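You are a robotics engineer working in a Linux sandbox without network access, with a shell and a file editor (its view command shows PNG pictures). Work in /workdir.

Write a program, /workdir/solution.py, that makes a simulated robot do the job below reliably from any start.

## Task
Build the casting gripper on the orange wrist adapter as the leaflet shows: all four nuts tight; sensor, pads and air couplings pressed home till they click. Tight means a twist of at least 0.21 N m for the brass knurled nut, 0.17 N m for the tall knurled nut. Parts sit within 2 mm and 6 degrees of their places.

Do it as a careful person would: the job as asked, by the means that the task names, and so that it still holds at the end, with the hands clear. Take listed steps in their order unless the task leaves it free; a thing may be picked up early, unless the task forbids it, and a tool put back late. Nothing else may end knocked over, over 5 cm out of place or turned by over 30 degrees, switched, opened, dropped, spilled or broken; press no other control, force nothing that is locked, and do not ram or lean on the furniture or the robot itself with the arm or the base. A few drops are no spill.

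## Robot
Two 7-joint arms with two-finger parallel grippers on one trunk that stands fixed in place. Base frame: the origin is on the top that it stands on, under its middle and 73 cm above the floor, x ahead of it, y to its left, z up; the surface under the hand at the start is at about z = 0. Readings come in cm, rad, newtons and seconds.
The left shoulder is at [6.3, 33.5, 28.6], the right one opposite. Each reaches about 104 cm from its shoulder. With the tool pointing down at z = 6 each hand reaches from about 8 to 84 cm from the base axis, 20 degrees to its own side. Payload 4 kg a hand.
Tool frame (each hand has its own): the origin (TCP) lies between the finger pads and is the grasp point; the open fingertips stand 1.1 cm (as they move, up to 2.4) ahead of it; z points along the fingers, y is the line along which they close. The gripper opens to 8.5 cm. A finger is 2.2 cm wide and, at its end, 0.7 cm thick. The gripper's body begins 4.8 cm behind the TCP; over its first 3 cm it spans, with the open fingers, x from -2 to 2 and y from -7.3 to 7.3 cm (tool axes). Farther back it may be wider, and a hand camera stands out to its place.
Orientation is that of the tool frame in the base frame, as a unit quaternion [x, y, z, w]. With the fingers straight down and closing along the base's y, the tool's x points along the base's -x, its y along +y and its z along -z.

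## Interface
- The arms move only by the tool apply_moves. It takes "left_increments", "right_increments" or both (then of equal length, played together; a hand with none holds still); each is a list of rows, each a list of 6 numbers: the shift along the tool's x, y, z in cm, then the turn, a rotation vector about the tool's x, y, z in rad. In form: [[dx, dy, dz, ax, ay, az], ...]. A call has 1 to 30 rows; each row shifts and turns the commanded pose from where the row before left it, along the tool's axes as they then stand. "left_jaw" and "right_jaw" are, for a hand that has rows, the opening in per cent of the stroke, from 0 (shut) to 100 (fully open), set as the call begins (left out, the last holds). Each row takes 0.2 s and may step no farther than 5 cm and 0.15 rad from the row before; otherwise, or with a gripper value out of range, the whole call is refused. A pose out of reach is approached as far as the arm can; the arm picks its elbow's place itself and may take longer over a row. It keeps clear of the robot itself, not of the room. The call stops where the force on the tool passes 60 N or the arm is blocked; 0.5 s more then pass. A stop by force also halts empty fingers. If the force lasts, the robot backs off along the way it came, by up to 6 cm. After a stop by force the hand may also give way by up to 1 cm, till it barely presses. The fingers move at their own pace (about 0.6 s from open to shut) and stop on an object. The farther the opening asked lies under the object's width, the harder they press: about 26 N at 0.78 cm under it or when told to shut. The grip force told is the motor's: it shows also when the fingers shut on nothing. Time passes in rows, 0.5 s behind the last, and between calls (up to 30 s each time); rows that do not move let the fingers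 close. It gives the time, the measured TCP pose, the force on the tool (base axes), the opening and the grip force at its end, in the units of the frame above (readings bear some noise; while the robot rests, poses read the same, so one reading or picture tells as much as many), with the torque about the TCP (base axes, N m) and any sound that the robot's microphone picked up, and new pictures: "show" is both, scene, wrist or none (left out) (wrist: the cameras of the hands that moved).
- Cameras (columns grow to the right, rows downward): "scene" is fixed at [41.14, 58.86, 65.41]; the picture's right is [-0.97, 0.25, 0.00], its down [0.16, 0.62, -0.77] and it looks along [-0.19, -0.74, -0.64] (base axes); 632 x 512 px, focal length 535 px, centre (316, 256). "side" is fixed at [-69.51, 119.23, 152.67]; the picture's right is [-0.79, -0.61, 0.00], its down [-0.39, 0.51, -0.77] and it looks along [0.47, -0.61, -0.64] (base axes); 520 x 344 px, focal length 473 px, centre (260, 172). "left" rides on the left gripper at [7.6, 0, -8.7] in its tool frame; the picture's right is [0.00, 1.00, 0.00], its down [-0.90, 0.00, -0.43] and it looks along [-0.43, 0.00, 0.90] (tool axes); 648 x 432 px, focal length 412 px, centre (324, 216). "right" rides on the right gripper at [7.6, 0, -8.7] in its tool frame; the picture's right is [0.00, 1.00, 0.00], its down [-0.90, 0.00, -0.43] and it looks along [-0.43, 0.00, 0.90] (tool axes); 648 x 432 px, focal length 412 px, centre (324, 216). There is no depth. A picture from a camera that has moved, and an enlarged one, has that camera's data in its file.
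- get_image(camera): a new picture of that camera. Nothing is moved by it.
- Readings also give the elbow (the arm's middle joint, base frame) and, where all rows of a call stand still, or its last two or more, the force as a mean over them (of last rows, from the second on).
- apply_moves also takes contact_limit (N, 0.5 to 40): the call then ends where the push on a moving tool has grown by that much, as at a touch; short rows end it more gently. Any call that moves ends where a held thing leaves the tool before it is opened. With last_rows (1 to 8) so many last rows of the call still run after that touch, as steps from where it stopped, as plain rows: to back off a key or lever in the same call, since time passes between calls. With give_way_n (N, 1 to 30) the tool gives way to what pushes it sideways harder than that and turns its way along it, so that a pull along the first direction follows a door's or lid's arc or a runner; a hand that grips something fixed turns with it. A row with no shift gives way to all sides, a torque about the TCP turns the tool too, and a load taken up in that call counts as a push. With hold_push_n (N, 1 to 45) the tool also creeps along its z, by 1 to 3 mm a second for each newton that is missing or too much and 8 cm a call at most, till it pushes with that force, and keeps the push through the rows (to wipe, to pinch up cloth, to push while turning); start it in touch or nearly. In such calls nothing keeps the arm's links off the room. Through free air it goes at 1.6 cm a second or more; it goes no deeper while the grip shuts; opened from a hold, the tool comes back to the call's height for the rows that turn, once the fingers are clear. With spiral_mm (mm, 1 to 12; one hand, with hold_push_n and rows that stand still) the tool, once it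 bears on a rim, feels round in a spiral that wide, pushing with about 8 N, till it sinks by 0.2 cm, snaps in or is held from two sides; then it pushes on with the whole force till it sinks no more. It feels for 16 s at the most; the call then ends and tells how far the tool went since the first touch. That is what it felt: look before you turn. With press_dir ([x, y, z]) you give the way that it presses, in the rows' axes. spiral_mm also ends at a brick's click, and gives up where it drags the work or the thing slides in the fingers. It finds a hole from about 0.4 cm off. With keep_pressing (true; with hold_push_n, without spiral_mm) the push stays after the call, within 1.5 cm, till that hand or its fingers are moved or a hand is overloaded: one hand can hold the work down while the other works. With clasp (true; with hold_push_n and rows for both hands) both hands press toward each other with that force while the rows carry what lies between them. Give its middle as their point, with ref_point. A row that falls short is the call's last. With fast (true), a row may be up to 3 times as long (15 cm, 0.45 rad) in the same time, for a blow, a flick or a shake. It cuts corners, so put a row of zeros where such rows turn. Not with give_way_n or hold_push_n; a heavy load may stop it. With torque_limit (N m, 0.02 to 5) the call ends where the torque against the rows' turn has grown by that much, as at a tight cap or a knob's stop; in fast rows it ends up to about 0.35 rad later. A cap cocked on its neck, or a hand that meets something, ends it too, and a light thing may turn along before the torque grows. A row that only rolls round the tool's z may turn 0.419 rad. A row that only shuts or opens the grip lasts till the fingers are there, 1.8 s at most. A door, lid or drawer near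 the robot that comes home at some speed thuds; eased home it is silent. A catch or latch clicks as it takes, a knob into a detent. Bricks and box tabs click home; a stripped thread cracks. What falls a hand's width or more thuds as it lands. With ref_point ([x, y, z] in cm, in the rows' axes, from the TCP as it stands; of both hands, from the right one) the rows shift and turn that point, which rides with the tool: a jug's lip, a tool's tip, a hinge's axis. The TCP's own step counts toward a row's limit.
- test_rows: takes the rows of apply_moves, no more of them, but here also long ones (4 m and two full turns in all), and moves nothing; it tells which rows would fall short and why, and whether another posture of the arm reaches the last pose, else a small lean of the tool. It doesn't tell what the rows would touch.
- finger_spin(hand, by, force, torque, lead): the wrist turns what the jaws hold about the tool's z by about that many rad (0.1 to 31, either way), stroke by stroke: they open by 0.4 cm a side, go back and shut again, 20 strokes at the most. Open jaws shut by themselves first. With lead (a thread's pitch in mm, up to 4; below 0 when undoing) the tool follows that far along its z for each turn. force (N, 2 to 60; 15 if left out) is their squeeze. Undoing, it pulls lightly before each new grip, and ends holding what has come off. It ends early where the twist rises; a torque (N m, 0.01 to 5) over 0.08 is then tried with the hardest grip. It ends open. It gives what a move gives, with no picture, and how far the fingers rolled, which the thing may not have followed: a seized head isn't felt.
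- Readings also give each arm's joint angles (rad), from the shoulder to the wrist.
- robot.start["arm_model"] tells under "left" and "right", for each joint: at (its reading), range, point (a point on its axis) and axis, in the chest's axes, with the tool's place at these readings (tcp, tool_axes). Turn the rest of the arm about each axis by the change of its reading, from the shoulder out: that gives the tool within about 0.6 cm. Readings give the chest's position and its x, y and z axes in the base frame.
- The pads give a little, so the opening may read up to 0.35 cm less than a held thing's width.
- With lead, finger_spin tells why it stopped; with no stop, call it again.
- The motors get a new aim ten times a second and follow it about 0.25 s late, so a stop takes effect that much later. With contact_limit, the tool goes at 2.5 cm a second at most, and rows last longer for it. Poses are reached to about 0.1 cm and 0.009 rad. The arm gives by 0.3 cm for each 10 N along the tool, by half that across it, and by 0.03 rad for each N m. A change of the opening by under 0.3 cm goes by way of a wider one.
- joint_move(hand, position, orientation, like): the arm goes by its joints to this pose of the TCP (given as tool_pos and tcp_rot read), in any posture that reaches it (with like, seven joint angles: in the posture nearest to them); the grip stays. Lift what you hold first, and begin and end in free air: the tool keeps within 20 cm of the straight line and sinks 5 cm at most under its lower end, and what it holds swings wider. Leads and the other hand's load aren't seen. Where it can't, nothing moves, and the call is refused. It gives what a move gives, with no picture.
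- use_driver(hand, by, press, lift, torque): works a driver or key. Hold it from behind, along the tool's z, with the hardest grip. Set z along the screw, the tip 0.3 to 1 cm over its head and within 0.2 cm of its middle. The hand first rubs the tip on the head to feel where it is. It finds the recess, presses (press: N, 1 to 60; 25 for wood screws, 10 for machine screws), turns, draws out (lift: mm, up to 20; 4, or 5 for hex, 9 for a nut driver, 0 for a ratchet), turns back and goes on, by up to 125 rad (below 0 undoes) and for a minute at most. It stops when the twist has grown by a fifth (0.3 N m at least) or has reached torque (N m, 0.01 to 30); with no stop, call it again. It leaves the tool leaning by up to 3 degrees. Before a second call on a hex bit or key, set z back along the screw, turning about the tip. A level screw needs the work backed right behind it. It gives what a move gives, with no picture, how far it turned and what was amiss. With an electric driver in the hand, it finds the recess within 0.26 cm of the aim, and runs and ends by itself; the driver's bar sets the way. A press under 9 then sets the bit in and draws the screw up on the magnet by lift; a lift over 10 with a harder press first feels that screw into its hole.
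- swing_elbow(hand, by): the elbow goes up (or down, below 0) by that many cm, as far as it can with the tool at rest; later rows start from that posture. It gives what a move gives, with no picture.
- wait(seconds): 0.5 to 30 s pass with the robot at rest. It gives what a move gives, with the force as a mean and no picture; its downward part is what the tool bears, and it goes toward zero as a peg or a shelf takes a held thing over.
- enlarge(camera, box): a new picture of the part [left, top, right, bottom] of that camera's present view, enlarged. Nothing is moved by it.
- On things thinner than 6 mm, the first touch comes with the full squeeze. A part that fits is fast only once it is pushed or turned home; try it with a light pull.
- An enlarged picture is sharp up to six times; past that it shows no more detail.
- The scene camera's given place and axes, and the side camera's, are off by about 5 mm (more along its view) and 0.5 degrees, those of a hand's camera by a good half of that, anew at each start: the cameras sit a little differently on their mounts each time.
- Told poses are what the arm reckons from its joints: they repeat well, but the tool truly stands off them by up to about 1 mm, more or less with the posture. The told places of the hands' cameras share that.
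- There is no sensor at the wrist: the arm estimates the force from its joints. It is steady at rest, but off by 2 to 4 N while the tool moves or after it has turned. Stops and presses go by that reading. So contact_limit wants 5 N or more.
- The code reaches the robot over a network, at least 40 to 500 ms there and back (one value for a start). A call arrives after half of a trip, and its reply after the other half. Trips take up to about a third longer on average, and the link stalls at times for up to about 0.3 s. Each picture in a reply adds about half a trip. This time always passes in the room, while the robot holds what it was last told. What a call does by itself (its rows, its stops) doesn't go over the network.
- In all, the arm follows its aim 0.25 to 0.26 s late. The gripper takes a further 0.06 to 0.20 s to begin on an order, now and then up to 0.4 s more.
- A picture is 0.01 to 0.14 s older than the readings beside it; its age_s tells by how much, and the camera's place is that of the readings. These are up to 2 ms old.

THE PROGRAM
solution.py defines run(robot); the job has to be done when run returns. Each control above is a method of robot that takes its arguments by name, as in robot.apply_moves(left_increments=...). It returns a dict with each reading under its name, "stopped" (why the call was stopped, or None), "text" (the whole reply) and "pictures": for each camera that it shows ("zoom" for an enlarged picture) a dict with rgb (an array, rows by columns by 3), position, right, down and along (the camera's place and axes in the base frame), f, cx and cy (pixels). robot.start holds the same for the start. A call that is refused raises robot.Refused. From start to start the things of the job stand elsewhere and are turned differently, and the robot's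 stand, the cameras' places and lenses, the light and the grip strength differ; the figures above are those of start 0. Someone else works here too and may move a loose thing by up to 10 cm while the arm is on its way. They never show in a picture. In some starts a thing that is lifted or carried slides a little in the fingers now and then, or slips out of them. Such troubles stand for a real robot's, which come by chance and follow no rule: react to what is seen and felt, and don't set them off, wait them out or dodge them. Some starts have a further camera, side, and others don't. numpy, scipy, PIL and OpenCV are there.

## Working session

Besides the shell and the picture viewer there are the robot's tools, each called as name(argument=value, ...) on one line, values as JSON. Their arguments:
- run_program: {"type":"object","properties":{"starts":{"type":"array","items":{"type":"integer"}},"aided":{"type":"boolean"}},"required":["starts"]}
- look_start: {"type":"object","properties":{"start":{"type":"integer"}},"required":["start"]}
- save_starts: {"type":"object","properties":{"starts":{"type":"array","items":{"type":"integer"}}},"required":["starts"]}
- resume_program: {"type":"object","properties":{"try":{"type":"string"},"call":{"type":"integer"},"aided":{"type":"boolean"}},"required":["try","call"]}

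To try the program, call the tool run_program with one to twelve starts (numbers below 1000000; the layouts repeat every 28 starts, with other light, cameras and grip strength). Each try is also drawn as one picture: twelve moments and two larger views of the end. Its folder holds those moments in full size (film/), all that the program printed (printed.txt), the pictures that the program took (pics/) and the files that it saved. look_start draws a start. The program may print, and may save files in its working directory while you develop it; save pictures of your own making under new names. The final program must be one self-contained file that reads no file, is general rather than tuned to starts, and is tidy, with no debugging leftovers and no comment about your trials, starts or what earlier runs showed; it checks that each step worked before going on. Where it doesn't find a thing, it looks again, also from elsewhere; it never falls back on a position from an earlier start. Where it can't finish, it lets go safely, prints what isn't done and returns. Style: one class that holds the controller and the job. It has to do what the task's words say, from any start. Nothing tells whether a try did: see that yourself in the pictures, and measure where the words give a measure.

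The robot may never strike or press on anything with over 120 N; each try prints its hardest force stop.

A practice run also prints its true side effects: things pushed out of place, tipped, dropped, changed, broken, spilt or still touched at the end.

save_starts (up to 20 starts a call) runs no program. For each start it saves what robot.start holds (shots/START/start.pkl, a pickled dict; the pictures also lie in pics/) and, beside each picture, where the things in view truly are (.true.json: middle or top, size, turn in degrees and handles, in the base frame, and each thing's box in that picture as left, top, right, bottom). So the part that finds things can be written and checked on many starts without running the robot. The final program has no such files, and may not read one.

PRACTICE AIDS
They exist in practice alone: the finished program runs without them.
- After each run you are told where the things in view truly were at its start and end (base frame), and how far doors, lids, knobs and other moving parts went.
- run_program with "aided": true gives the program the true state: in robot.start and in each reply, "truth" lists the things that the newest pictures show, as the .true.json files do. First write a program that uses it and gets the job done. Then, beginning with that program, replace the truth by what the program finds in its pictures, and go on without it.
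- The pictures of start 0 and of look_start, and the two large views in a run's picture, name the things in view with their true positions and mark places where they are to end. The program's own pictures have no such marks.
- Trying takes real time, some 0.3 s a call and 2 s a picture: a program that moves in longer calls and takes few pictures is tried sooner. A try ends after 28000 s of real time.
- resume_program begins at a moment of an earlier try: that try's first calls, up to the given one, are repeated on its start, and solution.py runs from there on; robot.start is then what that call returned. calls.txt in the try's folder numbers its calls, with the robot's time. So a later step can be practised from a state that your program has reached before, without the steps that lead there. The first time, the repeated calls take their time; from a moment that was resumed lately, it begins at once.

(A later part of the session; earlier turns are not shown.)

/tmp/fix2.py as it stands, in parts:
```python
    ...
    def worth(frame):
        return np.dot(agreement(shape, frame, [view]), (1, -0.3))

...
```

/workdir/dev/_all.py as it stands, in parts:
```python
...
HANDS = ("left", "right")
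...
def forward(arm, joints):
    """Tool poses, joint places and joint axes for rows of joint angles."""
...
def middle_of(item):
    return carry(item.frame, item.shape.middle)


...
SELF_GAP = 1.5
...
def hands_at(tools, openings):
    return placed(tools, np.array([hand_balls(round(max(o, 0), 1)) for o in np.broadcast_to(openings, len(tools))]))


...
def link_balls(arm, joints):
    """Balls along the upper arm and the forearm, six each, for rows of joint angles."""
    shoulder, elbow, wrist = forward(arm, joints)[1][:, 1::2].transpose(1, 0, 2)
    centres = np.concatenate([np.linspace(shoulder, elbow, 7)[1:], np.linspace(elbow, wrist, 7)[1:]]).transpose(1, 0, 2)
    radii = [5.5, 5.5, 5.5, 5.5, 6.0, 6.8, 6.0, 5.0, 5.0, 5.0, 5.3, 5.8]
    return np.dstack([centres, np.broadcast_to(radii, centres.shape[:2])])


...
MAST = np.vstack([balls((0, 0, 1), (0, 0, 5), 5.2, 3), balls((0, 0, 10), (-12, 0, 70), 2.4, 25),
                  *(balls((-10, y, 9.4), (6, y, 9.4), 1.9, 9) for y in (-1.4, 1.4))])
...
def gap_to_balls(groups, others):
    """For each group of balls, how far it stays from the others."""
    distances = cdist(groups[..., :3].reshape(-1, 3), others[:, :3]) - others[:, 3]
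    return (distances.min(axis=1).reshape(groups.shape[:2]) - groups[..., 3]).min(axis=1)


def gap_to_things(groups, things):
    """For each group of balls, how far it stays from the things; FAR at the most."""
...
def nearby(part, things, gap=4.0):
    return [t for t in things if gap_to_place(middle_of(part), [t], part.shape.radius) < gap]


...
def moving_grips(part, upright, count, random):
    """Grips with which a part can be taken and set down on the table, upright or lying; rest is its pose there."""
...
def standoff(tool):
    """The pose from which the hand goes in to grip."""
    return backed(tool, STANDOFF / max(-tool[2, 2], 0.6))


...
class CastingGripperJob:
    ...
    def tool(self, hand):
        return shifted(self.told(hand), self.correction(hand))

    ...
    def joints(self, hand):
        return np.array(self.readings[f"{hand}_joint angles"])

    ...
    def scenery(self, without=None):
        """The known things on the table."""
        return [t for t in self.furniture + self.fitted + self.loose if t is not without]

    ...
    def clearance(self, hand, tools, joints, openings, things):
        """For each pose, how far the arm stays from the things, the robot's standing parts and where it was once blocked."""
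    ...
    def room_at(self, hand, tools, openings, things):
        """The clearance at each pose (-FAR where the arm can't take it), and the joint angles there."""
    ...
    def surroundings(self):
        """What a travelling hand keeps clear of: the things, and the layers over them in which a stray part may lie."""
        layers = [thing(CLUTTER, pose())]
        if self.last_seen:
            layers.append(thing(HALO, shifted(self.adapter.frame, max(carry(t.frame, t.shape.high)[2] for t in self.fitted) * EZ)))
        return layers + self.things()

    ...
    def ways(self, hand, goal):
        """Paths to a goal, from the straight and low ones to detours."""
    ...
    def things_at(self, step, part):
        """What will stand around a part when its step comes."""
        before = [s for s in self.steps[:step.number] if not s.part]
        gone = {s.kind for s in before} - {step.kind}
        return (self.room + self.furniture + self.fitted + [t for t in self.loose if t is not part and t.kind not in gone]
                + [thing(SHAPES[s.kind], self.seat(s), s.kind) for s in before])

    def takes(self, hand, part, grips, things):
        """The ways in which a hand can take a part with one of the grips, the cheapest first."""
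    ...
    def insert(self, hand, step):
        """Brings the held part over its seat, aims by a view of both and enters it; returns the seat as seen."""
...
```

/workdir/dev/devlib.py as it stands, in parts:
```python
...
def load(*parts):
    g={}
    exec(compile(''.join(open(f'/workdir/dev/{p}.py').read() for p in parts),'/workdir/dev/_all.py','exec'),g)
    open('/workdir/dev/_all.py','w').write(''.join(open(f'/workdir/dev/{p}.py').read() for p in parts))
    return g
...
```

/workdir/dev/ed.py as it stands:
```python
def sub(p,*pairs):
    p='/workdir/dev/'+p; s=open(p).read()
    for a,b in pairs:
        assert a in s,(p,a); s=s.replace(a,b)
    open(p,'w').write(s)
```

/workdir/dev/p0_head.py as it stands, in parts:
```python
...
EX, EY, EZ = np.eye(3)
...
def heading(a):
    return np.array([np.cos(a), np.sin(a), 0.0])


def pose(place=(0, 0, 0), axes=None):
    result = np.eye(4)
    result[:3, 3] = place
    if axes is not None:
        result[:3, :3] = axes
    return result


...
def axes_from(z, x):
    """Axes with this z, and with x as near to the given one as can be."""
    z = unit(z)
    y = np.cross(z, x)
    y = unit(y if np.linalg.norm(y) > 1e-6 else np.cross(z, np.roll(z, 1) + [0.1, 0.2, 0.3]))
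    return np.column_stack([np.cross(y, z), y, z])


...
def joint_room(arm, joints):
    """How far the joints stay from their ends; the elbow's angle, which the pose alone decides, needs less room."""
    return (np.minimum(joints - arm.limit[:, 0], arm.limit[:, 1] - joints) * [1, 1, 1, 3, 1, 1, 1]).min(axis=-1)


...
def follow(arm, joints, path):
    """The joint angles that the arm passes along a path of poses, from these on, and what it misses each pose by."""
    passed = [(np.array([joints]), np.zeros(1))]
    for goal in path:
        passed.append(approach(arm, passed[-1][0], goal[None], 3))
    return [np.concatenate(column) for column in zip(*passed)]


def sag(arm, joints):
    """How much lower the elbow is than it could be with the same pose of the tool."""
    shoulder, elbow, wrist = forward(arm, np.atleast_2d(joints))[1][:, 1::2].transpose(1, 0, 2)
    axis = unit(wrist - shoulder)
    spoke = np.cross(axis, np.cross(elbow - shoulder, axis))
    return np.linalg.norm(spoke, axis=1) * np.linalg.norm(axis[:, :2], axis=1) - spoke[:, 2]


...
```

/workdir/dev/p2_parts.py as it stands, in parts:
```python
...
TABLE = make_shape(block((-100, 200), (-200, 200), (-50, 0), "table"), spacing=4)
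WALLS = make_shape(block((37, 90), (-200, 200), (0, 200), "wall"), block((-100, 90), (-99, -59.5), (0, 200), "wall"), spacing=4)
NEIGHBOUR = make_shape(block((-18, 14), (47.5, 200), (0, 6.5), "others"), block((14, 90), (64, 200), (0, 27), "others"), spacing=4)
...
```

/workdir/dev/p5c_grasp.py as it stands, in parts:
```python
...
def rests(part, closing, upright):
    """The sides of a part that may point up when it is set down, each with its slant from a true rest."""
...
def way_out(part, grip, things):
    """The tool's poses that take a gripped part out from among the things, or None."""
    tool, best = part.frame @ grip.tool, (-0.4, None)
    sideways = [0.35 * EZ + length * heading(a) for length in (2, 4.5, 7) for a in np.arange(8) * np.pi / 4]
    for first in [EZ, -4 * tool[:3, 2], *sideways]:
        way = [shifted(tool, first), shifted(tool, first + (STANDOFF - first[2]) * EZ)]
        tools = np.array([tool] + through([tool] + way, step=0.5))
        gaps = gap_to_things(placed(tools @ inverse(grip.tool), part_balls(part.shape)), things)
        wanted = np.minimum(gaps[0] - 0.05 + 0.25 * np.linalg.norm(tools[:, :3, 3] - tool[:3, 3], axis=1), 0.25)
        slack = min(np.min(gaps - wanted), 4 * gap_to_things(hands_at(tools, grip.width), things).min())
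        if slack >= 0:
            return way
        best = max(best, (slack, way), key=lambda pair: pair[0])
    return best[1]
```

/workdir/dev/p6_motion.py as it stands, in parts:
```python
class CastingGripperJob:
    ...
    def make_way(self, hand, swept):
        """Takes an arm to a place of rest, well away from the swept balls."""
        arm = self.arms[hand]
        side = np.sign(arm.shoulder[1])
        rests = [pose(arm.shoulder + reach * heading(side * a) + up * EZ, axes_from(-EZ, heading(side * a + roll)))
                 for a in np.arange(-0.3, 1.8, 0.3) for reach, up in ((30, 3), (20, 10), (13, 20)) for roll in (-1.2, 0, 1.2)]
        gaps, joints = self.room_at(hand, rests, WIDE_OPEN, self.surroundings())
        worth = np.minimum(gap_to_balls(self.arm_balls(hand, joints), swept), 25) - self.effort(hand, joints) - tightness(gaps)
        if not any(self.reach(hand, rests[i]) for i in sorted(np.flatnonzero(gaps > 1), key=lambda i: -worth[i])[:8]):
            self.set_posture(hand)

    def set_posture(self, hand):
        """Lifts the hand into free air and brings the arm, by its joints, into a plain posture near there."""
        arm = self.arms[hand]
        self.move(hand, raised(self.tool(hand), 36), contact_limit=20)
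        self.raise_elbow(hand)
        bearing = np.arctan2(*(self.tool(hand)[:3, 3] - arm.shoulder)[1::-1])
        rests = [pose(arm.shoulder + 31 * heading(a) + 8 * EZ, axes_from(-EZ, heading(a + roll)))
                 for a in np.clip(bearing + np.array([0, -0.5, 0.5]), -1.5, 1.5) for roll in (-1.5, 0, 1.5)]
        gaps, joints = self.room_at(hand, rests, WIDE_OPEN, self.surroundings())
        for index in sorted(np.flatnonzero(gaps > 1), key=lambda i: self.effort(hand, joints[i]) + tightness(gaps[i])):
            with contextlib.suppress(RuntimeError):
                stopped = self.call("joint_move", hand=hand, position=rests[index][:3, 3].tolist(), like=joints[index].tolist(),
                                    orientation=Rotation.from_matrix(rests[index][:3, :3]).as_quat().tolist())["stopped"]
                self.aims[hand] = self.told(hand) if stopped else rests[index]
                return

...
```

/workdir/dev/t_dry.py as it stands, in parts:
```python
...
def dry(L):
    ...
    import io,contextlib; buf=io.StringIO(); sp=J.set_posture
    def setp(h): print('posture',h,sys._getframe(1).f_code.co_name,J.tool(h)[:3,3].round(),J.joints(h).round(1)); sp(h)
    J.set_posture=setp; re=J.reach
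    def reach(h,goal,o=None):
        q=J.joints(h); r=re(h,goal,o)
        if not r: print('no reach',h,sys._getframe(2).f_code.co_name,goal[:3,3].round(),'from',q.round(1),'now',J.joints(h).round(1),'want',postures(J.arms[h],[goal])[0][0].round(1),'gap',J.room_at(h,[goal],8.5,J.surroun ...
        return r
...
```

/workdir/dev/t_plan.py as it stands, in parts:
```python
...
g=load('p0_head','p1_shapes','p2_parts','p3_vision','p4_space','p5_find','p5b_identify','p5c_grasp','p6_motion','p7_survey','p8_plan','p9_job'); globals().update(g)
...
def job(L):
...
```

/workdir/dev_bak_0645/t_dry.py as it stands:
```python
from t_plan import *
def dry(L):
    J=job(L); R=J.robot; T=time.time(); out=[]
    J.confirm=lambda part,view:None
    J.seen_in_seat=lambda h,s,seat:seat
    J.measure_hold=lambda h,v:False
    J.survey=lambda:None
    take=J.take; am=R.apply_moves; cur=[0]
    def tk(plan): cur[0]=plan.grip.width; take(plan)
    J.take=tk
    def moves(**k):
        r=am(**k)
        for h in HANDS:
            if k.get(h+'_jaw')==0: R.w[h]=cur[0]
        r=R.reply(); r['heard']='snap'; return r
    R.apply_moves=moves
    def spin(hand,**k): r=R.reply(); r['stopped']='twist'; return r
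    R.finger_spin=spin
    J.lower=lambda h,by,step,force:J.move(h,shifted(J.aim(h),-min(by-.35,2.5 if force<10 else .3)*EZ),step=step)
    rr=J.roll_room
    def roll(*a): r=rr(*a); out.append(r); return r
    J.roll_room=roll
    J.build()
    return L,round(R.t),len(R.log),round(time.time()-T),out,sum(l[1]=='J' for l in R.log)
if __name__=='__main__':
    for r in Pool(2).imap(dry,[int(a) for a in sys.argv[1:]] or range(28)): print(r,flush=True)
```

```bash
cd /workdir; cd dev; time python3 t_dry.py 9 10 | cut -c1-2500; cat t_plan.py
```

```text
(9, 151, 90, 33, 'no reach right make_way [ 36. -33.  32.] from [ 1.4 -0.   0.   1.7  0.   1.5  1.5] now [ 1.4 -0.   0.   1.7  0.   1.5  1.5] want [-0.  -0.   0.   1.8  0.   1.3  0. ] gap [1.2]\nno reach right make_way [ 36. -33.  32.] from [ 1.4 -0.   0.   1.7  0.   1.5  1.5] now [ 1.4 -0.   0.   1.7  0.   1.5  1.5] want [-0.  -0.   0.   1.8  0.   1.3  1.2] gap [1.2]\n... 90\nSetback: the left hand finds no way to [ 35. -26.  11.].\nGiving up: the setbacks do not end.\nNot fitted: body, brass nut, brass nut, sensor, finger, finger, tall nut, tall nut, pad, pad, blue coupling, red coupling.\n', 'J', 11, 'S', 0, 'minq6 0.36')
(10, 700, 267, 58, 'Setback: no hand can take the red coupling.\nSetback: no hand can take the red coupling.\n... 8\nSetback: no hand can take the red coupling.\nGiving up: the setbacks do not end.\nNot fitted: red coupling.\n', 'J', 2, 'S', 4, 'minq6 0.25')
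import os; os.environ['OMP_NUM_THREADS']=os.environ['OPENBLAS_NUM_THREADS']='1'
import sys; sys.path.insert(0,'/workdir/dev')
from devlib import *
from data import *
from fake import Fake
from multiprocessing import Pool
g=load('p0_head','p1_shapes','p2_parts','p3_vision','p4_space','p5_find','p5b_identify','p5c_grasp','p6_motion','p7_survey','p8_plan','p9_job'); globals().update(g)
FU=pickle.load(open('/workdir/dev/furn.pkl','rb')); ID=pickle.load(open('/workdir/dev/id.pkl','rb'))
def job(L):
    d=pickle.load(open(DIRS[L]+'/log.pkl','rb')); R=Fake(g,L); J=CastingGripperJob(R)
    for h in HANDS: J.set_posture(h)
    J.adapter=thing(ADAPTER,d['adapter']); J.fitted=[J.adapter]; c=pose(d['adapter'][:3,3])
    J.room+=[thing(WALLS,c),thing(NEIGHBOUR,c),thing(CABINET,c)]; J.furniture=[thing(BOARD,f,'board') for f in FU[L][:2]]+[thing(LEAFLET,FU[L][2],'leaflet')]
    rs=[r for r in ID if r['L']==L]
    for r,n in zip(rs,rs[1:]+[None]):
        if n and n['second']: continue
        t=r['truth']; S=SHAPES[r['kind']]
        if t['tilt']<6: Rm=turn(np.radians(t['yaw'])*EZ) if r['kind']!='finger' else r['P'][0]['frame'][:3,:3]
        else: Rm=r['P'][0]['frame'][:3,:3]
        p=thing(S,pose(t['centre']-Rm@S.middle,Rm) if t['tilt']<6 and r['kind']!='finger' else r['P'][0]['frame'],r['kind']); p.score=9; p.views=[]; J.loose.append(p)
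    t=[e['tag'] for e in d['log'] if e['tag']!='survey' and e['tag']['name']=='gripper body'][0]
    p=thing(SHAPES['body'],pose([*t['centre'][:2],t['centre'][2]-3.2],turn(np.radians(t['yaw']-90)*EZ)),'body'); p.score=99; p.views=[]; J.loose.append(p)
    return J
def one(L):
    J=job(L); out=[]; T=time.time()
    def say(s,p,t0): out.append('%s%s:%s c%.0f g%.2f L%.0f%s%s'%(s.kind,'(%s)'%p.part.kind*(p.part.kind!=s.kind),p.hand[0],p.cost,p.gap,np.degrees(angle((p.part.frame@p.grip.tool)[:3,2],-EZ)),'' if p.place is None else ' T%.0f->T%.0f L%.0f'%(np.degrees(tilt_of(p.part)),np.degrees(angle(p.place[:3,2],EZ)),np.degrees(angle((p.place@p.grip.tool)[:3,2],-EZ))),' %.0fs'%(time.time()-t0)*(time.time()-t0>4)))
    for p in list(J.loose):
        for k in range(4):
            t0=time.time(); m=J.early_plan(p)
            if not m: break
            out.append('E'); say(J.step_for(p),m,t0); m.part.frame=m.place
    for s in J.steps:
        for k in range(4):
            t0=time.time()
            try: p=J.plan_for(s)
            except RuntimeError as e:
                p=[p for p in J.loose if p.kind==s.kind][0]; out.append('FAIL %s %s T%.0f'%(s.kind,middle_of(p).round(1),np.degrees(tilt_of(p)))); part=p; break
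            part=p.part
            if p.place is not None or p.cost>22 or p.gap<.2 and s.kind!='finger': say(s,p,t0)
            if p.place is None: break
            p.part.frame=p.place
        J.loose=[t for t in J.loose if t is not part]; part.frame=J.seat(s); s.part=part; J.fitted.append(part)
    return '%d (%.0fs) '%(L,time.time()-T)+' | '.join(out)
if __name__=='__main__':
    for r in Pool(2).imap(one,[int(a) for a in sys.argv[1:]] or range(28)): print(r,flush=True)
real	0m58.668s
user	1m24.:00s
sys	0m5.486s
```

```bash
cd /workdir/dev; cat > /tmp/d9.py <<'EOF'
import sys; sys.path.insert(0,'/workdir/dev')
from t_plan import *
np.set_printoptions(precision=2,suppress=True,linewidth=200)
J=job(9)
for h in HANDS: print(h,J.tool(h)[:3,3],J.joints(h),'start',J.robot.start[h+'_tool_pos'], 'gap',J.room_at(h,[J.tool(h)],8.5,J.surroundings())[0])
print([ (t.kind,middle_of(t)) for t in J.loose if t.kind=='body'])
arm=J.arms['right']; print('elbow',forward(arm,J.joints('right')[None])[1][0][1::2])
print(link_balls(arm,J.joints('right')[None])[0])
EOF
python3 /tmp/d9.py; sed -i 's/out=.\\n..join(ls if len(ls)<8 else/out="\\n".join(ls if len(ls)<8 or os.environ.get("ALL") else/' t_dry.py; ALL=1 python3 t_dry.py 9 | sed 's/\\n/\n/g' | head -24 | cut -c1-200; python3 t_plan.py 10
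```

```text
left [29.15 53.58 36.59] [-0.73 -0.01  0.    1.68 -0.    1.47 -1.5 ] start [42.39, 65.36, 28.63] gap [5.]
right [10.69 -2.38 36.59] [ 1.42 -0.01  0.    1.68  0.    1.47  1.5 ] start [36.87, 7.5, 32.42] gap [1.35]
[('body', array([17.8, 17. ,  3.2]))]
elbow [[  6.54 -33.11  28.59]
 [  6.5  -33.38  70.67]
 [ 10.7   -2.38  67.54]]
[[  6.54 -33.16  35.6    5.5 ]
 [  6.53 -33.2   42.62   5.5 ]
 [  6.52 -33.25  49.63   5.5 ]
 [  6.51 -33.29  56.64   5.5 ]
 [  6.5  -33.34  63.66   6.  ]
 [  6.5  -33.38  70.67   6.8 ]
 [  7.2  -28.21  70.15   6.  ]
 [  7.9  -23.05  69.63   5.  ]
 [  8.6  -17.88  69.1    5.  ]
 [  9.3  -12.71  68.58   5.  ]
 [ 10.    -7.54  68.06   5.3 ]
 [ 10.7   -2.38  67.54   5.8 ]]
(9, 151, 90, 30, 'no reach right make_way [ 36. -33.  32.] from [ 1.4 -0.   0.   1.7  0.   1.5  1.5] now [ 1.4 -0.   0.   1.7  0.   1.5  1.5] want [-0.  -0.   0.   1.8  0.   1.3  0. ] gap [1.2]
no reach right make_way [ 36. -33.  32.] from [ 1.4 -0.   0.   1.7  0.   1.5  1.5] now [ 1.4 -0.   0.   1.7  0.   1.5  1.5] want [-0.  -0.   0.   1.8  0.   1.3  1.2] gap [1.2]
no reach right make_way [ 26. -33.  39.] from [ 1.4 -0.   0.   1.7  0.   1.5  1.5] now [ 1.4 -0.   0.   1.7  0.   1.5  1.5] want [-0.  -0.3  0.   1.8  0.   1.6  0. ] gap [1.2]
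no reach right make_way [ 26. -33.  39.] from [ 1.4 -0.   0.   1.7  0.   1.5  1.5] now [ 1.4 -0.   0.   1.7  0.   1.5  1.5] want [-0.  -0.3  0.   1.8  0.   1.6  1.2] gap [1.2]
no reach right make_way [ 35. -24.  32.] from [ 1.4 -0.   0.   1.7  0.   1.5  1.5] now [ 1.4 -0.   0.   1.7  0.   1.5  1.5] want [ 0.3 -0.   0.   1.8  0.   1.3 -1.2] gap [1.1]
no reach right make_way [ 35. -24.  32.] from [ 1.4 -0.   0.   1.7  0.   1.5  1.5] now [ 1.4 -0.   0.   1.7  0.   1.5  1.5] want [ 0.3 -0.   0.   1.8  0.   1.3  0. ] gap [1.1]
no reach right make_way [ 35. -24.  32.] from [ 1.4 -0.   0.   1.7  0.   1.5  1.5] now [ 1.4 -0.   0.   1.7  0.   1.5  1.5] want [ 0.3 -0.   0.   1.8  0.   1.3  1.2] gap [1.1]
posture right make_way [11. -2. 37.] [ 1.4 -0.   0.   1.7  0.   1.5  1.5]
no reach left take [24.  3. 12.] from [-0.7 -0.   0.   1.7 -0.   1.5 -1.5] now [-0.7 -0.   0.   1.7 -0.   1.5 -1.5] want [ 1.1  0.4  0.   2.   0.1  0.8 -0.6] gap [4.4]
no reach right make_way [ 36. -33.  32.] from [ 1.4 -0.   0.   1.7  0.   1.5  1.5] now [ 1.4 -0.   0.   1.7  0.   1.5  1.5] want [-0.  -0.   0.   1.8  0.   1.3  0. ] gap [1.2]
no reach right make_way [ 36. -33.  32.] from [ 1.4 -0.   0.   1.7  0.   1.5  1.5] now [ 1.4 -0.   0.   1.7  0.   1.5  1.5] want [-0.  -0.   0.   1.8  0.   1.3  1.2] gap [1.2]
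no reach right make_way [ 26. -33.  39.] from [ 1.4 -0.   0.   1.7  0.   1.5  1.5] now [ 1.4 -0.   0.   1.7  0.   1.5  1.5] want [-0.  -0.3  0.   1.8  0.   1.6  0. ] gap [1.2]
no reach right make_way [ 26. -33.  39.] from [ 1.4 -0.   0.   1.7  0.   1.5  1.5] now [ 1.4 -0.   0.   1.7  0.   1.5  1.5] want [-0.  -0.3  0.   1.8  0.   1.6  1.2] gap [1.2]
no reach right make_way [ 35. -24.  32.] from [ 1.4 -0.   0.   1.7  0.   1.5  1.5] now [ 1.4 -0.   0.   1.7  0.   1.5  1.5] want [ 0.3 -0.   0.   1.8  0.   1.3 -1.2] gap [1.1]
no reach right make_way [ 35. -24.  32.] from [ 1.4 -0.   0.   1.7  0.   1.5  1.5] now [ 1.4 -0.   0.   1.7  0.   1.5  1.5] want [ 0.3 -0.   0.   1.8  0.   1.3  0. ] gap [1.1]
no reach right make_way [ 35. -24.  32.] from [ 1.4 -0.   0.   1.7  0.   1.5  1.5] now [ 1.4 -0.   0.   1.7  0.   1.5  1.5] want [ 0.3 -0.   0.   1.8  0.   1.3  1.2] gap [1.1]
posture right make_way [11. -2. 37.] [ 1.4 -0.   0.   1.7  0.   1.5  1.5]
no reach left take [24.  3. 12.] from [-0.7 -0.   0.   1.7 -0.   1.5 -1.5] now [-0.7 -0.   0.   1.7 -0.   1.5 -1.5] want [ 1.1  0.4  0.   2.   0.1  0.8 -0.6] gap [4.4]
no reach right make_way [ 36. -33.  32.] from [ 1.4 -0.   0.   1.7  0.   1.5  1.5] now [ 1.4 -0.   0.   1.7  0.   1.5  1.5] want [-0.  -0.   0.   1.8  0.   1.3  0. ] gap [1.2]
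no reach right make_way [ 36. -33.  32.] from [ 1.4 -0.   0.   1.7  0.   1.5  1.5] now [ 1.4 -0.   0.   1.7  0.   1.5  1.5] want [-0.  -0.   0.   1.8  0.   1.3  1.2] gap [1.2]
no reach right make_way [ 26. -33.  39.] from [ 1.4 -0.   0.   1.7  0.   1.5  1.5] now [ 1.4 -0.   0.   1.7  0.   1.5  1.5] want [-0.  -0.3  0.   1.8  0.   1.6  0. ] gap [1.2]
no reach right make_way [ 26. -33.  39.] from [ 1.4 -0.   0.   1.7  0.   1.5  1.5] now [ 1.4 -0.   0.   1.7  0.   1.5  1.5] want [-0.  -0.3  0.   1.8  0.   1.6  1.2] gap [1.2]
no reach right make_way [ 35. -24.  32.] from [ 1.4 -0.   0.   1.7  0.   1.5  1.5] now [ 1.4 -0.   0.   1.7  0.   1.5  1.5] want [ 0.3 -0.   0.   1.8  0.   1.3 -1.2] gap [1.1]
no reach right make_way [ 35. -24.  32.] from [ 1.4 -0.   0.   1.7  0.   1.5  1.5] now [ 1.4 -0.   0.   1.7  0.   1.5  1.5] want [ 0.3 -0.   0.   1.8  0.   1.3  0. ] gap [1.1]
10 (14s) E | finger:l c7 g0.66 L18 T14->T0 L10 | ring:r c20 g0.40 L27 T0->T0 L27 | body:l c32 g0.67 L14 | tall nut:r c5 g0.74 L21 T0->T0 L21 | FAIL red coupling [ 8.6 -2.6  1.7] T0
```

```bash
cd /workdir/dev; cat > /tmp/d9.py <<'EOF'
import sys; sys.path.insert(0,'/workdir/dev')
from t_plan import *
np.set_printoptions(precision=2,suppress=True,linewidth=200)
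J=job(9); hand='right'; arm=J.arms[hand]
goal=pose(arm.shoulder+30*heading(0)+3*EZ,axes_from(-EZ,heading(0)))
for k,path in enumerate(J.ways(hand,goal)):
    if k>3: break
    joints,misses=follow(arm,J.joints(hand),path); tools=forward(arm,joints)[0]
    print(len(path),'miss',misses.max(),'room',joint_room(arm,joints).min(),'sag',sag(arm,joints).round(1))
    print(' clear',J.clearance(hand,tools,joints,8.5,J.surroundings()).round(1))
J=job(10); p=[t for t in J.loose if t.kind=='red coupling'][0]; things=J.things_at(J.steps[12],p)
print([(t.kind,middle_of(t)) for t in nearby(p,J.scenery(),5.9)])
for up in (True,False):
  grips=moving_grips(p,up,12000,J.random); tools=p.frame@np.array([g.tool for g in grips])
  for h in HANDS:
    gaps,q=J.room_at(h,tools,1.8,things); pl=list(J.takes(h,p,grips,things))
    print(up,h,len(grips),'reach',(gaps>-5.9).sum(),'free',(gaps>.1).sum(),'max',gaps.max(),'plans',len(pl),[(round(x.cost),round(x.gap,2)) for x in pl[:3]])
    for i in np.argsort(-gaps)[:3]: print('   ',gaps[i].round(2),q[i],tools[i][:3,2],J.room_at(h,[standoff(tools[i])],3.2,things)[0])
EOF
python3 /tmp/d9.py; grep -n "^def postures" -A42 p0_head.py
```

```text
21 miss 2.5051575715797374e-06 room 0.570994060674491 sag [0. 0. 0. 0. 0. 0. 0. 0. 0. 0. 0. 0. 0. 0. 0. 0. 0. 0. 0. 0. 0. 0.]
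 clear [1.4 1.3 1.3 1.2 1.2 1.2 1.1 1.1 1.1 1.  1.  0.9 0.9 0.9 0.8 0.8 0.7 0.7 0.7 0.6 0.6 0.5]
22 miss 1.7615509885927456e-05 room 0.570994060674491 sag [0. 0. 0. 0. 0. 0. 0. 0. 0. 0. 0. 0. 0. 0. 0. 0. 0. 0. 0. 0. 0. 0. 0.]
 clear [ 1.4  1.3  1.2  1.1  1.1  1.   0.9  0.9  0.8  0.7  0.7  0.6  0.5  0.5  0.4  0.3  0.3  0.2  0.1  0.1  0.  -0.   0.5]
22 miss 2.2065709816273154e-06 room 0.5520368482149565 sag [0.  0.  0.  0.  0.  0.  0.  0.1 0.1 0.1 0.1 0.1 0.1 0.1 0.1 0.1 0.1 0.  0.  0.  0.  0.  0. ]
 clear [ 1.4  0.1 -1.  -2.2 -3.4 -4.5 -5.6 -6.7 -7.8 -7.1 -6.4 -5.7 -5.  -4.3 -3.7 -3.1 -2.5 -1.9 -1.3 -0.8 -0.3  0.2  0.7]
28 miss 2.26273615574764e-05 room 0.570994060674491 sag [0. 0. 0. 0. 0. 0. 0. 0. 0. 0. 0. 0. 0. 0. 0. 0. 0. 0. 0. 0. 0. 0. 0. 0. 0. 0. 0. 0. 0.]
 clear [  1.4   0.3  -0.8  -1.9  -2.9  -4.   -5.   -6.   -7.   -8.   -8.9  -9.7 -10.5 -11.3 -10.2  -9.1  -8.1  -7.1  -6.2  -5.3  -4.4  -3.6  -2.9  -2.2  -1.5  -0.8  -0.2   0.3   0.8]
[('red coupling', array([ 8.6, -2.6,  1.7])), ('body', array([17.9, -4.2,  3.2]))]
True left 10775 reach 6136 free 944 max 1.499552683504311 plans 0 []
    1.5 [ 1.05  0.93  0.    1.69 -0.52  1.19  2.78] [-0.65  0.22 -0.72] [0.98]
    1.43 [ 1.09  0.86  0.    1.76 -0.5   1.08  2.75] [-0.58  0.19 -0.79] [3.24]
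    1.43 [ 1.09  0.86  0.    1.76 -0.5   1.08  2.75] [-0.58  0.2  -0.79] [3.18]
True right 10775 reach 5251 free 505 max 1.434691592134469 plans 0 []
    1.43 [ 0.83  0.74  0.    2.28 -1.01  0.71  2.96] [-0.58  0.19 -0.79] [3.24]
    1.43 [ 0.83  0.74  0.    2.27 -1.01  0.72  2.96] [-0.58  0.2  -0.79] [3.18]
    1.36 [ 0.86  0.81  0.    2.09 -0.75  0.88  2.89] [-0.65  0.04 -0.76] [0.93]
False left 439 reach 186 free 60 max 1.2551779455498302 plans 0 []
    1.26 [ 1.14  1.    0.    1.53 -0.39  1.33  2.83] [-0.58  0.39 -0.71] [3.45]
    1.25 [ 1.25  1.    0.    1.45 -0.27  1.38 -0.25] [-0.44  0.5  -0.74] [5.]
    1.19 [ 1.27  0.92  0.    1.57 -0.25  1.23 -0.26] [-0.38  0.43 -0.82] [4.07]
False right 439 reach 162 free 28 max 1.0919205076304492 plans 0 []
    1.09 [ 0.6   0.9   0.    2.38 -1.31  0.82 -2.97] [-0.63  0.42 -0.65] [2.5]
    1.07 [ 0.95  0.88  0.    1.92 -0.58  1.03  2.87] [-0.67 -0.13 -0.73] [0.3]
    1.04 [ 0.38  1.14  0.    2.49 -1.54  0.96 -2.56] [-0.57  0.65 -0.49] [-6.]
150:def postures(arm, goals):
151-    """Elbow-up joint angles for each goal, and how far they stay from the joints' ends (below 0: no posture)."""
152-    goals = np.asarray(goals)
153-    upper, fore, hand = arm.lengths
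154-    wrist = goals[:, :3, 3] - hand * goals[:, :3, 2] - arm.shoulder
155-    reach = np.linalg.norm(wrist, axis=1)
156-    bend = np.arccos(np.clip((reach ** 2 - upper ** 2 - fore ** 2) / (2 * upper * fore), -0.95, 0.98))
157-    joints = np.zeros((len(goals), 7))
158-    joints[:, 0] = np.arctan2(wrist[:, 1], wrist[:, 0]) * np.sign(arm.axes[0, 2])
159-    joints[:, 1] = angle(wrist, EZ) - np.arctan2(fore * np.sin(bend), upper + fore * np.cos(bend))
160-    joints[:, 3] = bend
161-    left = arm.tool[:3, :3] @ forward(arm, joints)[0][:, :3, :3].transpose(0, 2, 1) @ goals[:, :3, :3] @ arm.tool[:3, :3].T
162-    joints[:, 4] = np.arctan2(left[:, 1, 2], left[:, 0, 2]) * np.sign(arm.axes[4, 2])
163-    joints[:, 5] = np.arccos(np.clip(left[:, 2, 2], -1, 1))
164-    joints[:, 6] = np.arctan2(left[:, 2, 1], -left[:, 2, 0]) * np.sign(arm.axes[6, 2])
165-    joints, miss = approach(arm, joints, goals, 4)
166-    room = np.min([joint_room(arm, joints), joints[:, 3] - 0.35, 2.3 - np.abs(joints[:, 4]), joints[:, 5] - 0.2], axis=0)
167-    return joints, np.where(miss < 2e-3, room, -1.0)
168-
169-
170-def follow(arm, joints, path):
171-    """The joint angles that the arm passes along a path of poses, from these on, and what it misses each pose by."""
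172-    passed = [(np.array([joints]), np.zeros(1))]
173-    for goal in path:
174-        passed.append(approach(arm, passed[-1][0], goal[None], 3))
175-    return [np.concatenate(column) for column in zip(*passed)]
176-
177-
178-def sag(arm, joints):
179-    """How much lower the elbow is than it could be with the same pose of the tool."""
180-    shoulder, elbow, wrist = forward(arm, np.atleast_2d(joints))[1][:, 1::2].transpose(1, 0, 2)
181-    axis = unit(wrist - shoulder)
182-    spoke = np.cross(axis, np.cross(elbow - shoulder, axis))
183-    return np.linalg.norm(spoke, axis=1) * np.linalg.norm(axis[:, :2], axis=1) - spoke[:, 2]
184-
185-
186-def sweep(arm, start, end):
187-    """The poses that the tool passes while all joints turn evenly, a row apart."""
188-    shares = np.linspace(0, 1, 25)
189-    tools = forward(arm, start + shares[:, None] * (end - start))[0]
190-    turns = np.linalg.norm(turn_vector(tools[1:, :3, :3] @ tools[:-1, :3, :3].transpose(0, 2, 1)), axis=1)
191-    rows = np.append(0, np.cumsum(np.maximum(np.linalg.norm(np.diff(tools[:, :3, 3], axis=0), axis=1) / 4.6, turns / 0.14)))
192-    shares = np.interp(np.linspace(0, rows[-1], int(rows[-1]) + 2)[1:], rows, shares)
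```

```bash
cd /workdir/dev; python3 - <<'EOF'
from ed import sub
sub('p2_parts.py',('(-99, -59.5)','(-99, -60.2)'))
sub('p5c_grasp.py',('''        slack = min(np.min(gaps - wanted), 4 * gap_to_things(hands_at(tools, grip.width), things).min())
''','''        palms = hands_at(tools, grip.width)
        slack = min(np.min(gaps - wanted), 4 * gap_to_things(palms, things).min(), 4 * (gap_to_balls(palms, MAST).min() - SELF_GAP))
'''))
sub('p6_motion.py',('''        if not any(self.reach(hand, rests[i]) for i in sorted(np.flatnonzero(gaps > 1), key=lambda i: -worth[i])[:8]):
            self.set_posture(hand)

    def set_posture(self, hand):
        """Lifts the hand into free air and brings the arm, by its joints, into a plain posture near there."""
''','''        rests = [rests[i] for i in sorted(np.flatnonzero(gaps > 1), key=lambda i: -worth[i])[:8]]
        if not any(self.reach(hand, rest) for rest in rests):
            self.set_posture(hand, rests)

    def set_posture(self, hand, rests=None):
        """Lifts the hand into free air and brings the arm, by its joints, into a plain posture: at one of the rests, or near by."""
'''),
('''        rests = [pose(arm.shoulder + 31 * heading(a) + 8 * EZ, axes_from(-EZ, heading(a + roll)))
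                 for a in np.clip(''','''        rests = rests or [pose(arm.shoulder + 31 * heading(a) + 8 * EZ, axes_from(-EZ, heading(a + roll)))
                          for a in np.clip('''))
sub('t_dry.py',("def setp(h): print('posture',h,sys._getframe(1).f_code.co_name,J.tool(h)[:3,3].round(),J.joints(h).round(1)); sp(h)","def setp(h,*a): print('posture',h,sys._getframe(1).f_code.co_name,J.tool(h)[:3,3].round(),J.joints(h).round(1)); sp(h,*a)"))
EOF
time python3 t_dry.py | cut -c1-330
```

```text
(0, 796, 306, 13, 'The gripper is built.\n', 'J', 2, 'S', 9, 'minq6 0.23')
(1, 768, 291, 11, 'The gripper is built.\n', 'J', 2, 'S', 6, 'minq6 0.28')
(2, 685, 261, 9, 'The gripper is built.\n', 'J', 2, 'S', 5, 'minq6 0.31')
(3, 758, 295, 16, 'The gripper is built.\n', 'J', 2, 'S', 5, 'minq6 -0.09')
(4, 811, 313, 17, 'The gripper is built.\n', 'J', 2, 'S', 7, 'minq6 0.30')
(5, 733, 283, 13, 'The gripper is built.\n', 'J', 2, 'S', 4, 'minq6 0.28')
(6, 748, 295, 13, 'The gripper is built.\n', 'J', 2, 'S', 1, 'minq6 0.27')
(7, 781, 303, 13, 'The gripper is built.\n', 'J', 2, 'S', 6, 'minq6 0.27')
(8, 775, 304, 15, 'The gripper is built.\n', 'J', 2, 'S', 5, 'minq6 0.30')
(9, 804, 306, 17, 'The gripper is built.\n', 'J', 2, 'S', 3, 'minq6 0.26')
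(10, 742, 293, 14, 'The gripper is built.\n', 'J', 2, 'S', 5, 'minq6 0.25')
(11, 672, 254, 9, 'The gripper is built.\n', 'J', 2, 'S', 5, 'minq6 0.31')
(12, 719, 271, 12, 'The gripper is built.\n', 'J', 2, 'S', 3, 'minq6 0.19')
(13, 762, 293, 13, 'The gripper is built.\n', 'J', 2, 'S', 5, 'minq6 0.17')
(14, 881, 354, 19, 'The gripper is built.\n', 'J', 2, 'S', 9, 'minq6 0.30')
(15, 865, 338, 16, 'The gripper is built.\n', 'J', 2, 'S', 6, 'minq6 0.18')
(16, 810, 310, 15, 'The gripper is built.\n', 'J', 2, 'S', 4, 'minq6 0.30')
(17, 723, 275, 13, 'The gripper is built.\n', 'J', 2, 'S', 4, 'minq6 0.32')
(18, 765, 294, 11, 'The gripper is built.\n', 'J', 2, 'S', 4, 'minq6 0.27')
(19, 843, 326, 15, 'The gripper is built.\n', 'J', 2, 'S', 6, 'minq6 0.17')
(20, 796, 308, 13, 'The gripper is built.\n', 'J', 2, 'S', 4, 'minq6 0.30')
(21, 740, 274, 13, 'The gripper is built.\n', 'J', 2, 'S', 8, 'minq6 0.40')
(22, 743, 283, 14, 'The gripper is built.\n', 'J', 2, 'S', 5, 'minq6 0.06')
(23, 712, 275, 10, 'The gripper is built.\n', 'J', 2, 'S', 5, 'minq6 0.16')
short left [52. -8. 35.] [ 0.68  0.88 -0.28  0.35  0.23  1.92  2.37] 2
(24, 3301, 1848, 141, 'no reach right make_way [ 26. -33.  39.] from [-0.7 -0.3 -0.   1.8 -0.   1.6  1.2] now [-0.7 -0.3 -0.   1.8 -0.   1.6  1.2] want [-0.  -0.3  0.   1.8  0.   1.6  0. ] gap [5.]\nSetback: the tall nut is nowhere to be seen.\n... 9\nSetback: the tall nut is nowhere to be seen.\nGiving up: the setbacks do not e
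(25, 846, 339, 22, 'no reach left put_down [ 40. -35.  10.] from [ 0.1  0.6  0.4  1.8 -0.1  1.   0.8] now [ 0.1  0.6  0.4  1.8 -0.1  1.   0.8] want [ 1.4  1.   0.   1.4  1.8  0.7 -2.4] gap [1.2]\nno reach left put_down [ 40. -35.  10.] from [ 0.1  0.6  0.4  1.8 -0.1  1.   0.8] now [ 0.1  0.6  0.4  1.8 -0.1  1.   0.8] want [ 1.4 
(26, 726, 271, 12, 'The gripper is built.\n', 'J', 2, 'S', 7, 'minq6 0.28')
(27, 262, 102, 26, 'no reach right insert [ 36. -27.  15.] from [-1.3  0.5 -0.5  2.4 -0.2  0.7 -0.6] now [-1.3  0.5 -0.5  2.4 -0.2  0.7 -0.6] want [0.6 0.4 0.  2.1 0.5 1.  0.6] gap [5.]\nno reach right take [ 19. -79.  11.] from [ 2.3 -1.4  3.   0.7  0.8  2.  -2.5] now [ 2.3 -1.4  3.   0.7  0.8  2.  -2.5] want [-1.3  0.6 -0.   1
real	5m1.537s
user	8m28.107s
sys	0m9.341s
```

```bash
cd /workdir/dev; ALL=1 python3 t_dry.py 25 27 | sed 's/\\n/\n/g' | cut -c1-220 | awk '!s[$0]++' | head -50
```

```text
(25, 846, 339, 23, 'no reach left put_down [ 40. -35.  10.] from [ 0.1  0.6  0.4  1.8 -0.1  1.   0.8] now [ 0.1  0.6  0.4  1.8 -0.1  1.   0.8] want [ 1.4  1.   0.   1.4  1.8  0.7 -2.4] gap [1.2]
no reach left put_down [ 40. -35.  10.] from [ 0.1  0.6  0.4  1.8 -0.1  1.   0.8] now [ 0.1  0.6  0.4  1.8 -0.1  1.   0.8] want [ 1.4  1.   0.   1.4  1.8  0.7 -2.4] gap [1.2]
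posture left travel [45. 44. 10.] [ 0.1  0.6  0.4  1.8 -0.1  1.   0.8]
The gripper is built.
', 'J', 3, 'S', 4, 'minq6 0.20')
(27, 262, 102, 26, 'no reach right insert [ 36. -27.  15.] from [-1.3  0.5 -0.5  2.4 -0.2  0.7 -0.6] now [-1.3  0.5 -0.5  2.4 -0.2  0.7 -0.6] want [0.6 0.4 0.  2.1 0.5 1.  0.6] gap [5.]
no reach right take [ 19. -79.  11.] from [ 2.3 -1.4  3.   0.7  0.8  2.  -2.5] now [ 2.3 -1.4  3.   0.7  0.8  2.  -2.5] want [-1.3  0.6 -0.   1.7  0.   0.8  1.1] gap [4.1]
posture right travel [ 31. -79.   9.] [ 2.3 -1.4  3.   0.7  0.8  2.  -2.5]
short right [ 35. -87.  33.] [ 2.38 -1.15  3.05  0.26  1.02  2.04 -1.86] 6
Setback: the right arm was held up (it fell short).
no reach right take [ 19. -79.  11.] from [ 2.4 -1.4  3.   0.7  0.8  2.  -2.4] now [ 2.4 -1.4  3.   0.7  0.8  2.  -2.4] want [-1.3  0.6 -0.   1.7  0.   0.8  1.1] gap [4.1]
posture right travel [ 31. -79.   9.] [ 2.4 -1.4  3.   0.7  0.8  2.  -2.4]
short right [ 35. -87.  33.] [ 2.38 -1.15  3.05  0.26  1.01  2.04 -1.86] 6
Giving up: the setbacks do not end.
no reach right make_way [ 18. -49.  39.] from [ 2.4 -1.4  3.   0.7  0.8  2.  -2.4] now [ 2.4 -1.4  3.   0.7  0.8  2.  -2.4] want [-0.9 -0.3  0.   1.8  0.   1.6 -1.2] gap [5.]
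no reach right make_way [ 18. -49.  39.] from [ 2.4 -1.4  3.   0.7  0.8  2.  -2.4] now [ 2.4 -1.4  3.   0.7  0.8  2.  -2.4] want [-0.9 -0.3  0.   1.8  0.   1.6  1.2] gap [5.]
no reach right make_way [ 18. -49.  39.] from [ 2.4 -1.4  3.   0.7  0.8  2.  -2.4] now [ 2.4 -1.4  3.   0.7  0.8  2.  -2.4] want [-0.9 -0.3  0.   1.8  0.   1.6  0. ] gap [5.]
no reach right make_way [ 13. -52.  39.] from [ 2.4 -1.4  3.   0.7  0.8  2.  -2.4] now [ 2.4 -1.4  3.   0.7  0.8  2.  -2.4] want [-1.2 -0.3  0.   1.8  0.   1.6  1.2] gap [5.]
no reach right make_way [ 13. -52.  39.] from [ 2.4 -1.4  3.   0.7  0.8  2.  -2.4] now [ 2.4 -1.4  3.   0.7  0.8  2.  -2.4] want [-1.2 -0.3  0.   1.8  0.   1.6 -1.2] gap [5.]
no reach right make_way [ 13. -52.  39.] from [ 2.4 -1.4  3.   0.7  0.8  2.  -2.4] now [ 2.4 -1.4  3.   0.7  0.8  2.  -2.4] want [-1.2 -0.3  0.   1.8  0.   1.6  0. ] gap [5.]
no reach right make_way [ 25. -27.  39.] from [ 2.4 -1.4  3.   0.7  0.8  2.  -2.4] now [ 2.4 -1.4  3.   0.7  0.8  2.  -2.4] want [ 0.3 -0.3  0.   1.8  0.   1.6 -1.2] gap [5.]
no reach right make_way [ 25. -27.  39.] from [ 2.4 -1.4  3.   0.7  0.8  2.  -2.4] now [ 2.4 -1.4  3.   0.7  0.8  2.  -2.4] want [ 0.3 -0.3  0.   1.8  0.   1.6  0. ] gap [5.]
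posture right make_way [ 31. -79.   9.] [ 2.4 -1.4  3.   0.7  0.8  2.  -2.4]
Not fitted: brass nut, sensor, finger, finger, tall nut, tall nut, pad, pad, blue coupling, red coupling.
', 'J', 2, 'S', 4, 'minq6 0.42')
```

```bash
cd /workdir/dev; cat > /tmp/d27.py <<'EOF'
import sys; sys.path.insert(0,'/workdir/dev')
import t_dry
from t_plan import *
np.set_printoptions(precision=1,suppress=True,linewidth=200)
keep={}
oj=t_dry.job
def job2(L):
    J=oj(L); keep['J']=J; am=J.send; re=J.raise_elbow
    def send(h,path,**k):
        q=J.joints(h); r=am(h,path,**k)
        if abs(J.joints(h)[2])>1.2 or abs(q[2])>1.2: print('SEND',h,len(path),q,J.joints(h),J.tool(h)[:3,3],[sys._getframe(k).f_code.co_name for k in (2,3,4)],file=sys.stderr)
        return r
    def rais(h):
        q=J.joints(h); re(h)
        if abs(q[2])>1.2 and not np.allclose(q,J.joints(h)): print('SWING',h,q,J.joints(h),file=sys.stderr)
    J.send=send; J.raise_elbow=rais; return J
t_dry.job=job2
t_dry.dry(int(sys.argv[1]))
print([ (j.tolist()) for j in np.round(keep['J'].arms['right'].ranges,2)] if hasattr(keep['J'].arms['right'],'ranges') else vars(keep['J'].arms['right']).keys())
EOF
python3 /tmp/d27.py 27 2>&1 | head -14 | cut -c1-200; grep -n "^def joint_room" -A4 p0_head.py; grep -n "^def read_arm" -A16 p0_head.py; grep -h "swing_elbow\|joint_move" ../runs/019*/log.txt | cut -c12-100 | head -30; python3 - <<'EOF'
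import pickle
s=pickle.load(open('/workdir/shots/0/start.pkl','rb')); print([j['range'] for j in s['arm_model']['right']['joints']] if 'joints' in s['arm_model']['right'] else s['arm_model']['right'].keys())
EOF
```

```text
SEND right 25 [ 0.3  0.4 -0.1  2.2  0.1  0.5  1.1] [ 1.2  0.7  1.3  2.2 -0.9  0.9 -2.8] [ 35.8 -21.1   9.1] ['run_down', 'finish', 'fit_part']
SEND right 30 [ 1.2  0.7  1.3  2.2 -0.9  0.9 -2.8] [ 0.   0.4 -0.4  2.2  0.3  0.6  2. ] [ 35.8 -21.1   9.2] ['run_down', 'finish', 'fit_part']
SEND right 30 [ 0.   0.4 -0.4  2.2  0.3  0.6  2. ] [ 1.3  0.7  1.3  2.2 -0.9  0.9 -2.8] [ 35.8 -21.1   9.1] ['run_down', 'finish', 'fit_part']
SEND right 30 [ 1.3  0.7  1.3  2.2 -0.9  0.9 -2.8] [ 0.1  0.4 -0.4  2.2  0.3  0.6  2.1] [ 35.8 -21.1   9.2] ['run_down', 'finish', 'fit_part']
SEND right 30 [ 0.1  0.4 -0.4  2.2  0.3  0.6  2.1] [ 1.3  0.8  1.3  2.2 -1.   0.9 -2.8] [ 35.8 -21.1   9.1] ['run_down', 'finish', 'fit_part']
SEND right 30 [ 1.3  0.8  1.3  2.2 -1.   0.9 -2.8] [ 0.1  0.4 -0.4  2.2  0.3  0.5  2.1] [ 35.8 -21.1   9.2] ['run_down', 'finish', 'fit_part']
SEND right 30 [ 0.1  0.4 -0.4  2.2  0.3  0.5  2.1] [ 1.3  0.8  1.3  2.2 -1.   1.  -2.8] [ 35.8 -21.1   9.1] ['run_down', 'finish', 'fit_part']
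SEND right 30 [ 1.3  0.8  1.3  2.2 -1.   1.  -2.8] [ 0.1  0.4 -0.4  2.2  0.3  0.5  2.1] [ 35.8 -21.1   9.2] ['run_down', 'finish', 'fit_part']
SEND right 30 [ 0.1  0.4 -0.4  2.2  0.3  0.5  2.1] [ 1.3  0.8  1.4  2.2 -1.   1.  -2.8] [ 35.8 -21.1   9.1] ['run_down', 'finish', 'fit_part']
SEND right 30 [ 1.3  0.8  1.4  2.2 -1.   1.  -2.8] [ 0.1  0.4 -0.3  2.2  0.3  0.5  2.1] [ 35.8 -21.1   9.2] ['run_down', 'finish', 'fit_part']
SEND right 22 [ 0.9  0.3  0.7  2.1 -0.2  0.8 -0.5] [ 1.4 -0.6  2.   2.3  0.8  1.   2.3] [ 14.8 -54.1  10.9] ['reach', 'reach', 'travel']
SWING right [ 1.4 -0.6  2.   2.3  0.8  1.   2.3] [ 1.8 -0.4  2.7  2.3  0.6  0.8  2.7]
SEND right 2 [ 1.8 -0.4  2.7  2.3  0.6  0.8  2.7] [ 1.8 -0.4  2.7  2.3  0.6  0.8  2.7] [ 14.8 -54.1  10.9] ['move', 'take', 'tk']
SEND right 3 [ 1.8 -0.4  2.7  2.3  0.6  0.8  2.7] [ 1.9 -0.6  2.9  2.4  0.9  0.5  2.5] [ 12.2 -53.8   3.4] ['move', 'take', 'tk']
145:def joint_room(arm, joints):
146-    """How far the joints stay from their ends; the elbow's angle, which the pose alone decides, needs less room."""
147-    return (np.minimum(joints - arm.limit[:, 0], arm.limit[:, 1] - joints) * [1, 1, 1, 3, 1, 1, 1]).min(axis=-1)
148-
149-
106:def read_arm(start, hand):
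107-    """The arm's chain of joints in the base frame, stretched straight up. The wrist is kept bent to one side."""
108-    told = start["arm_model"][hand]
109-    chest = pose(start["chest position"], np.array(start["chest axes"]).T)
110-    arm = Record(points=carry(chest, told["point"]), axes=unit(np.array(told["axis"]) @ chest[:3, :3].T),
111-                 tool=chest @ pose(told["tcp"], np.array(told["tool_axes"]).T), limit=np.array(told["range"]))
112-    tool, points, axes = forward(arm, -np.array([told["at"]]))
113-    arm.tool, arm.points, arm.axes = tool[0], points[0], axes[0]
114-    arm.tool[:3, :3] = turn(turn_vector(arm.tool[:3, :3]))
115-    arm.shoulder = np.append(arm.points[0, :2], arm.points[1, 2])
116-    arm.lengths = np.diff([*arm.points[1::2, 2], arm.tool[2, 3]])
117-    arm.limit[5, 0] = 0.12
118-    return arm
119-
120-
121-def forward(arm, joints):
122-    """Tool poses, joint places and joint axes for rows of joint angles."""
    joint_move [ 0.5 -0.   0.1  1.7  0.   1.5 -1.5] sag 0.0
    joint_move [-0.1 -0.  -0.1  1.7  0.   1.5  1.5] sag 0.0
  swing_elbow [ 1.1 -0.4  0.4  2.   0.3  1.6 -2.2] sag 0.7
  swing_elbow [ 0.3 -0.4  0.5  2.   0.4  1.5 -1.5] sag 0.7
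    joint_move [ 1.4 -0.   0.2  1.7  0.   1.5 -1.5] sag 0.0
    joint_move [ 0.3 -0.   0.   1.7 -0.   1.5  1.5] sag 0.0
    joint_move [-0.5 -0.   0.1  1.7 -0.   1.5 -1.5] sag 0.0
    swing_elbow [ 0.   0.5  0.4  1.9 -0.1  1.   0.4] sag 0.5
    joint_move [ 0.3 -0.   0.1  1.7 -0.   1.5  1.5] sag 0.0
    joint_move [-0.2 -0.  -0.1  1.7  0.   1.5 -1.5] sag 0.0
  swing_elbow [ 1.   1.2 -0.3  1.  -0.8  0.4  1.3] sag 0.6
      swing_elbow [-0.3  0.6 -0.3  1.8 -0.2  0.8  1.8] sag 0.4
    joint_move [ 0.6 -0.  -0.1  1.7  0.   1.5  1.5] sag 0.0
    joint_move [ 0.3 -0.   0.1  1.7 -0.   1.5 -1.5] sag 0.0
dict_keys(['at', 'range', 'point', 'axis', 'slides', 'tcp', 'tool_axes'])
```

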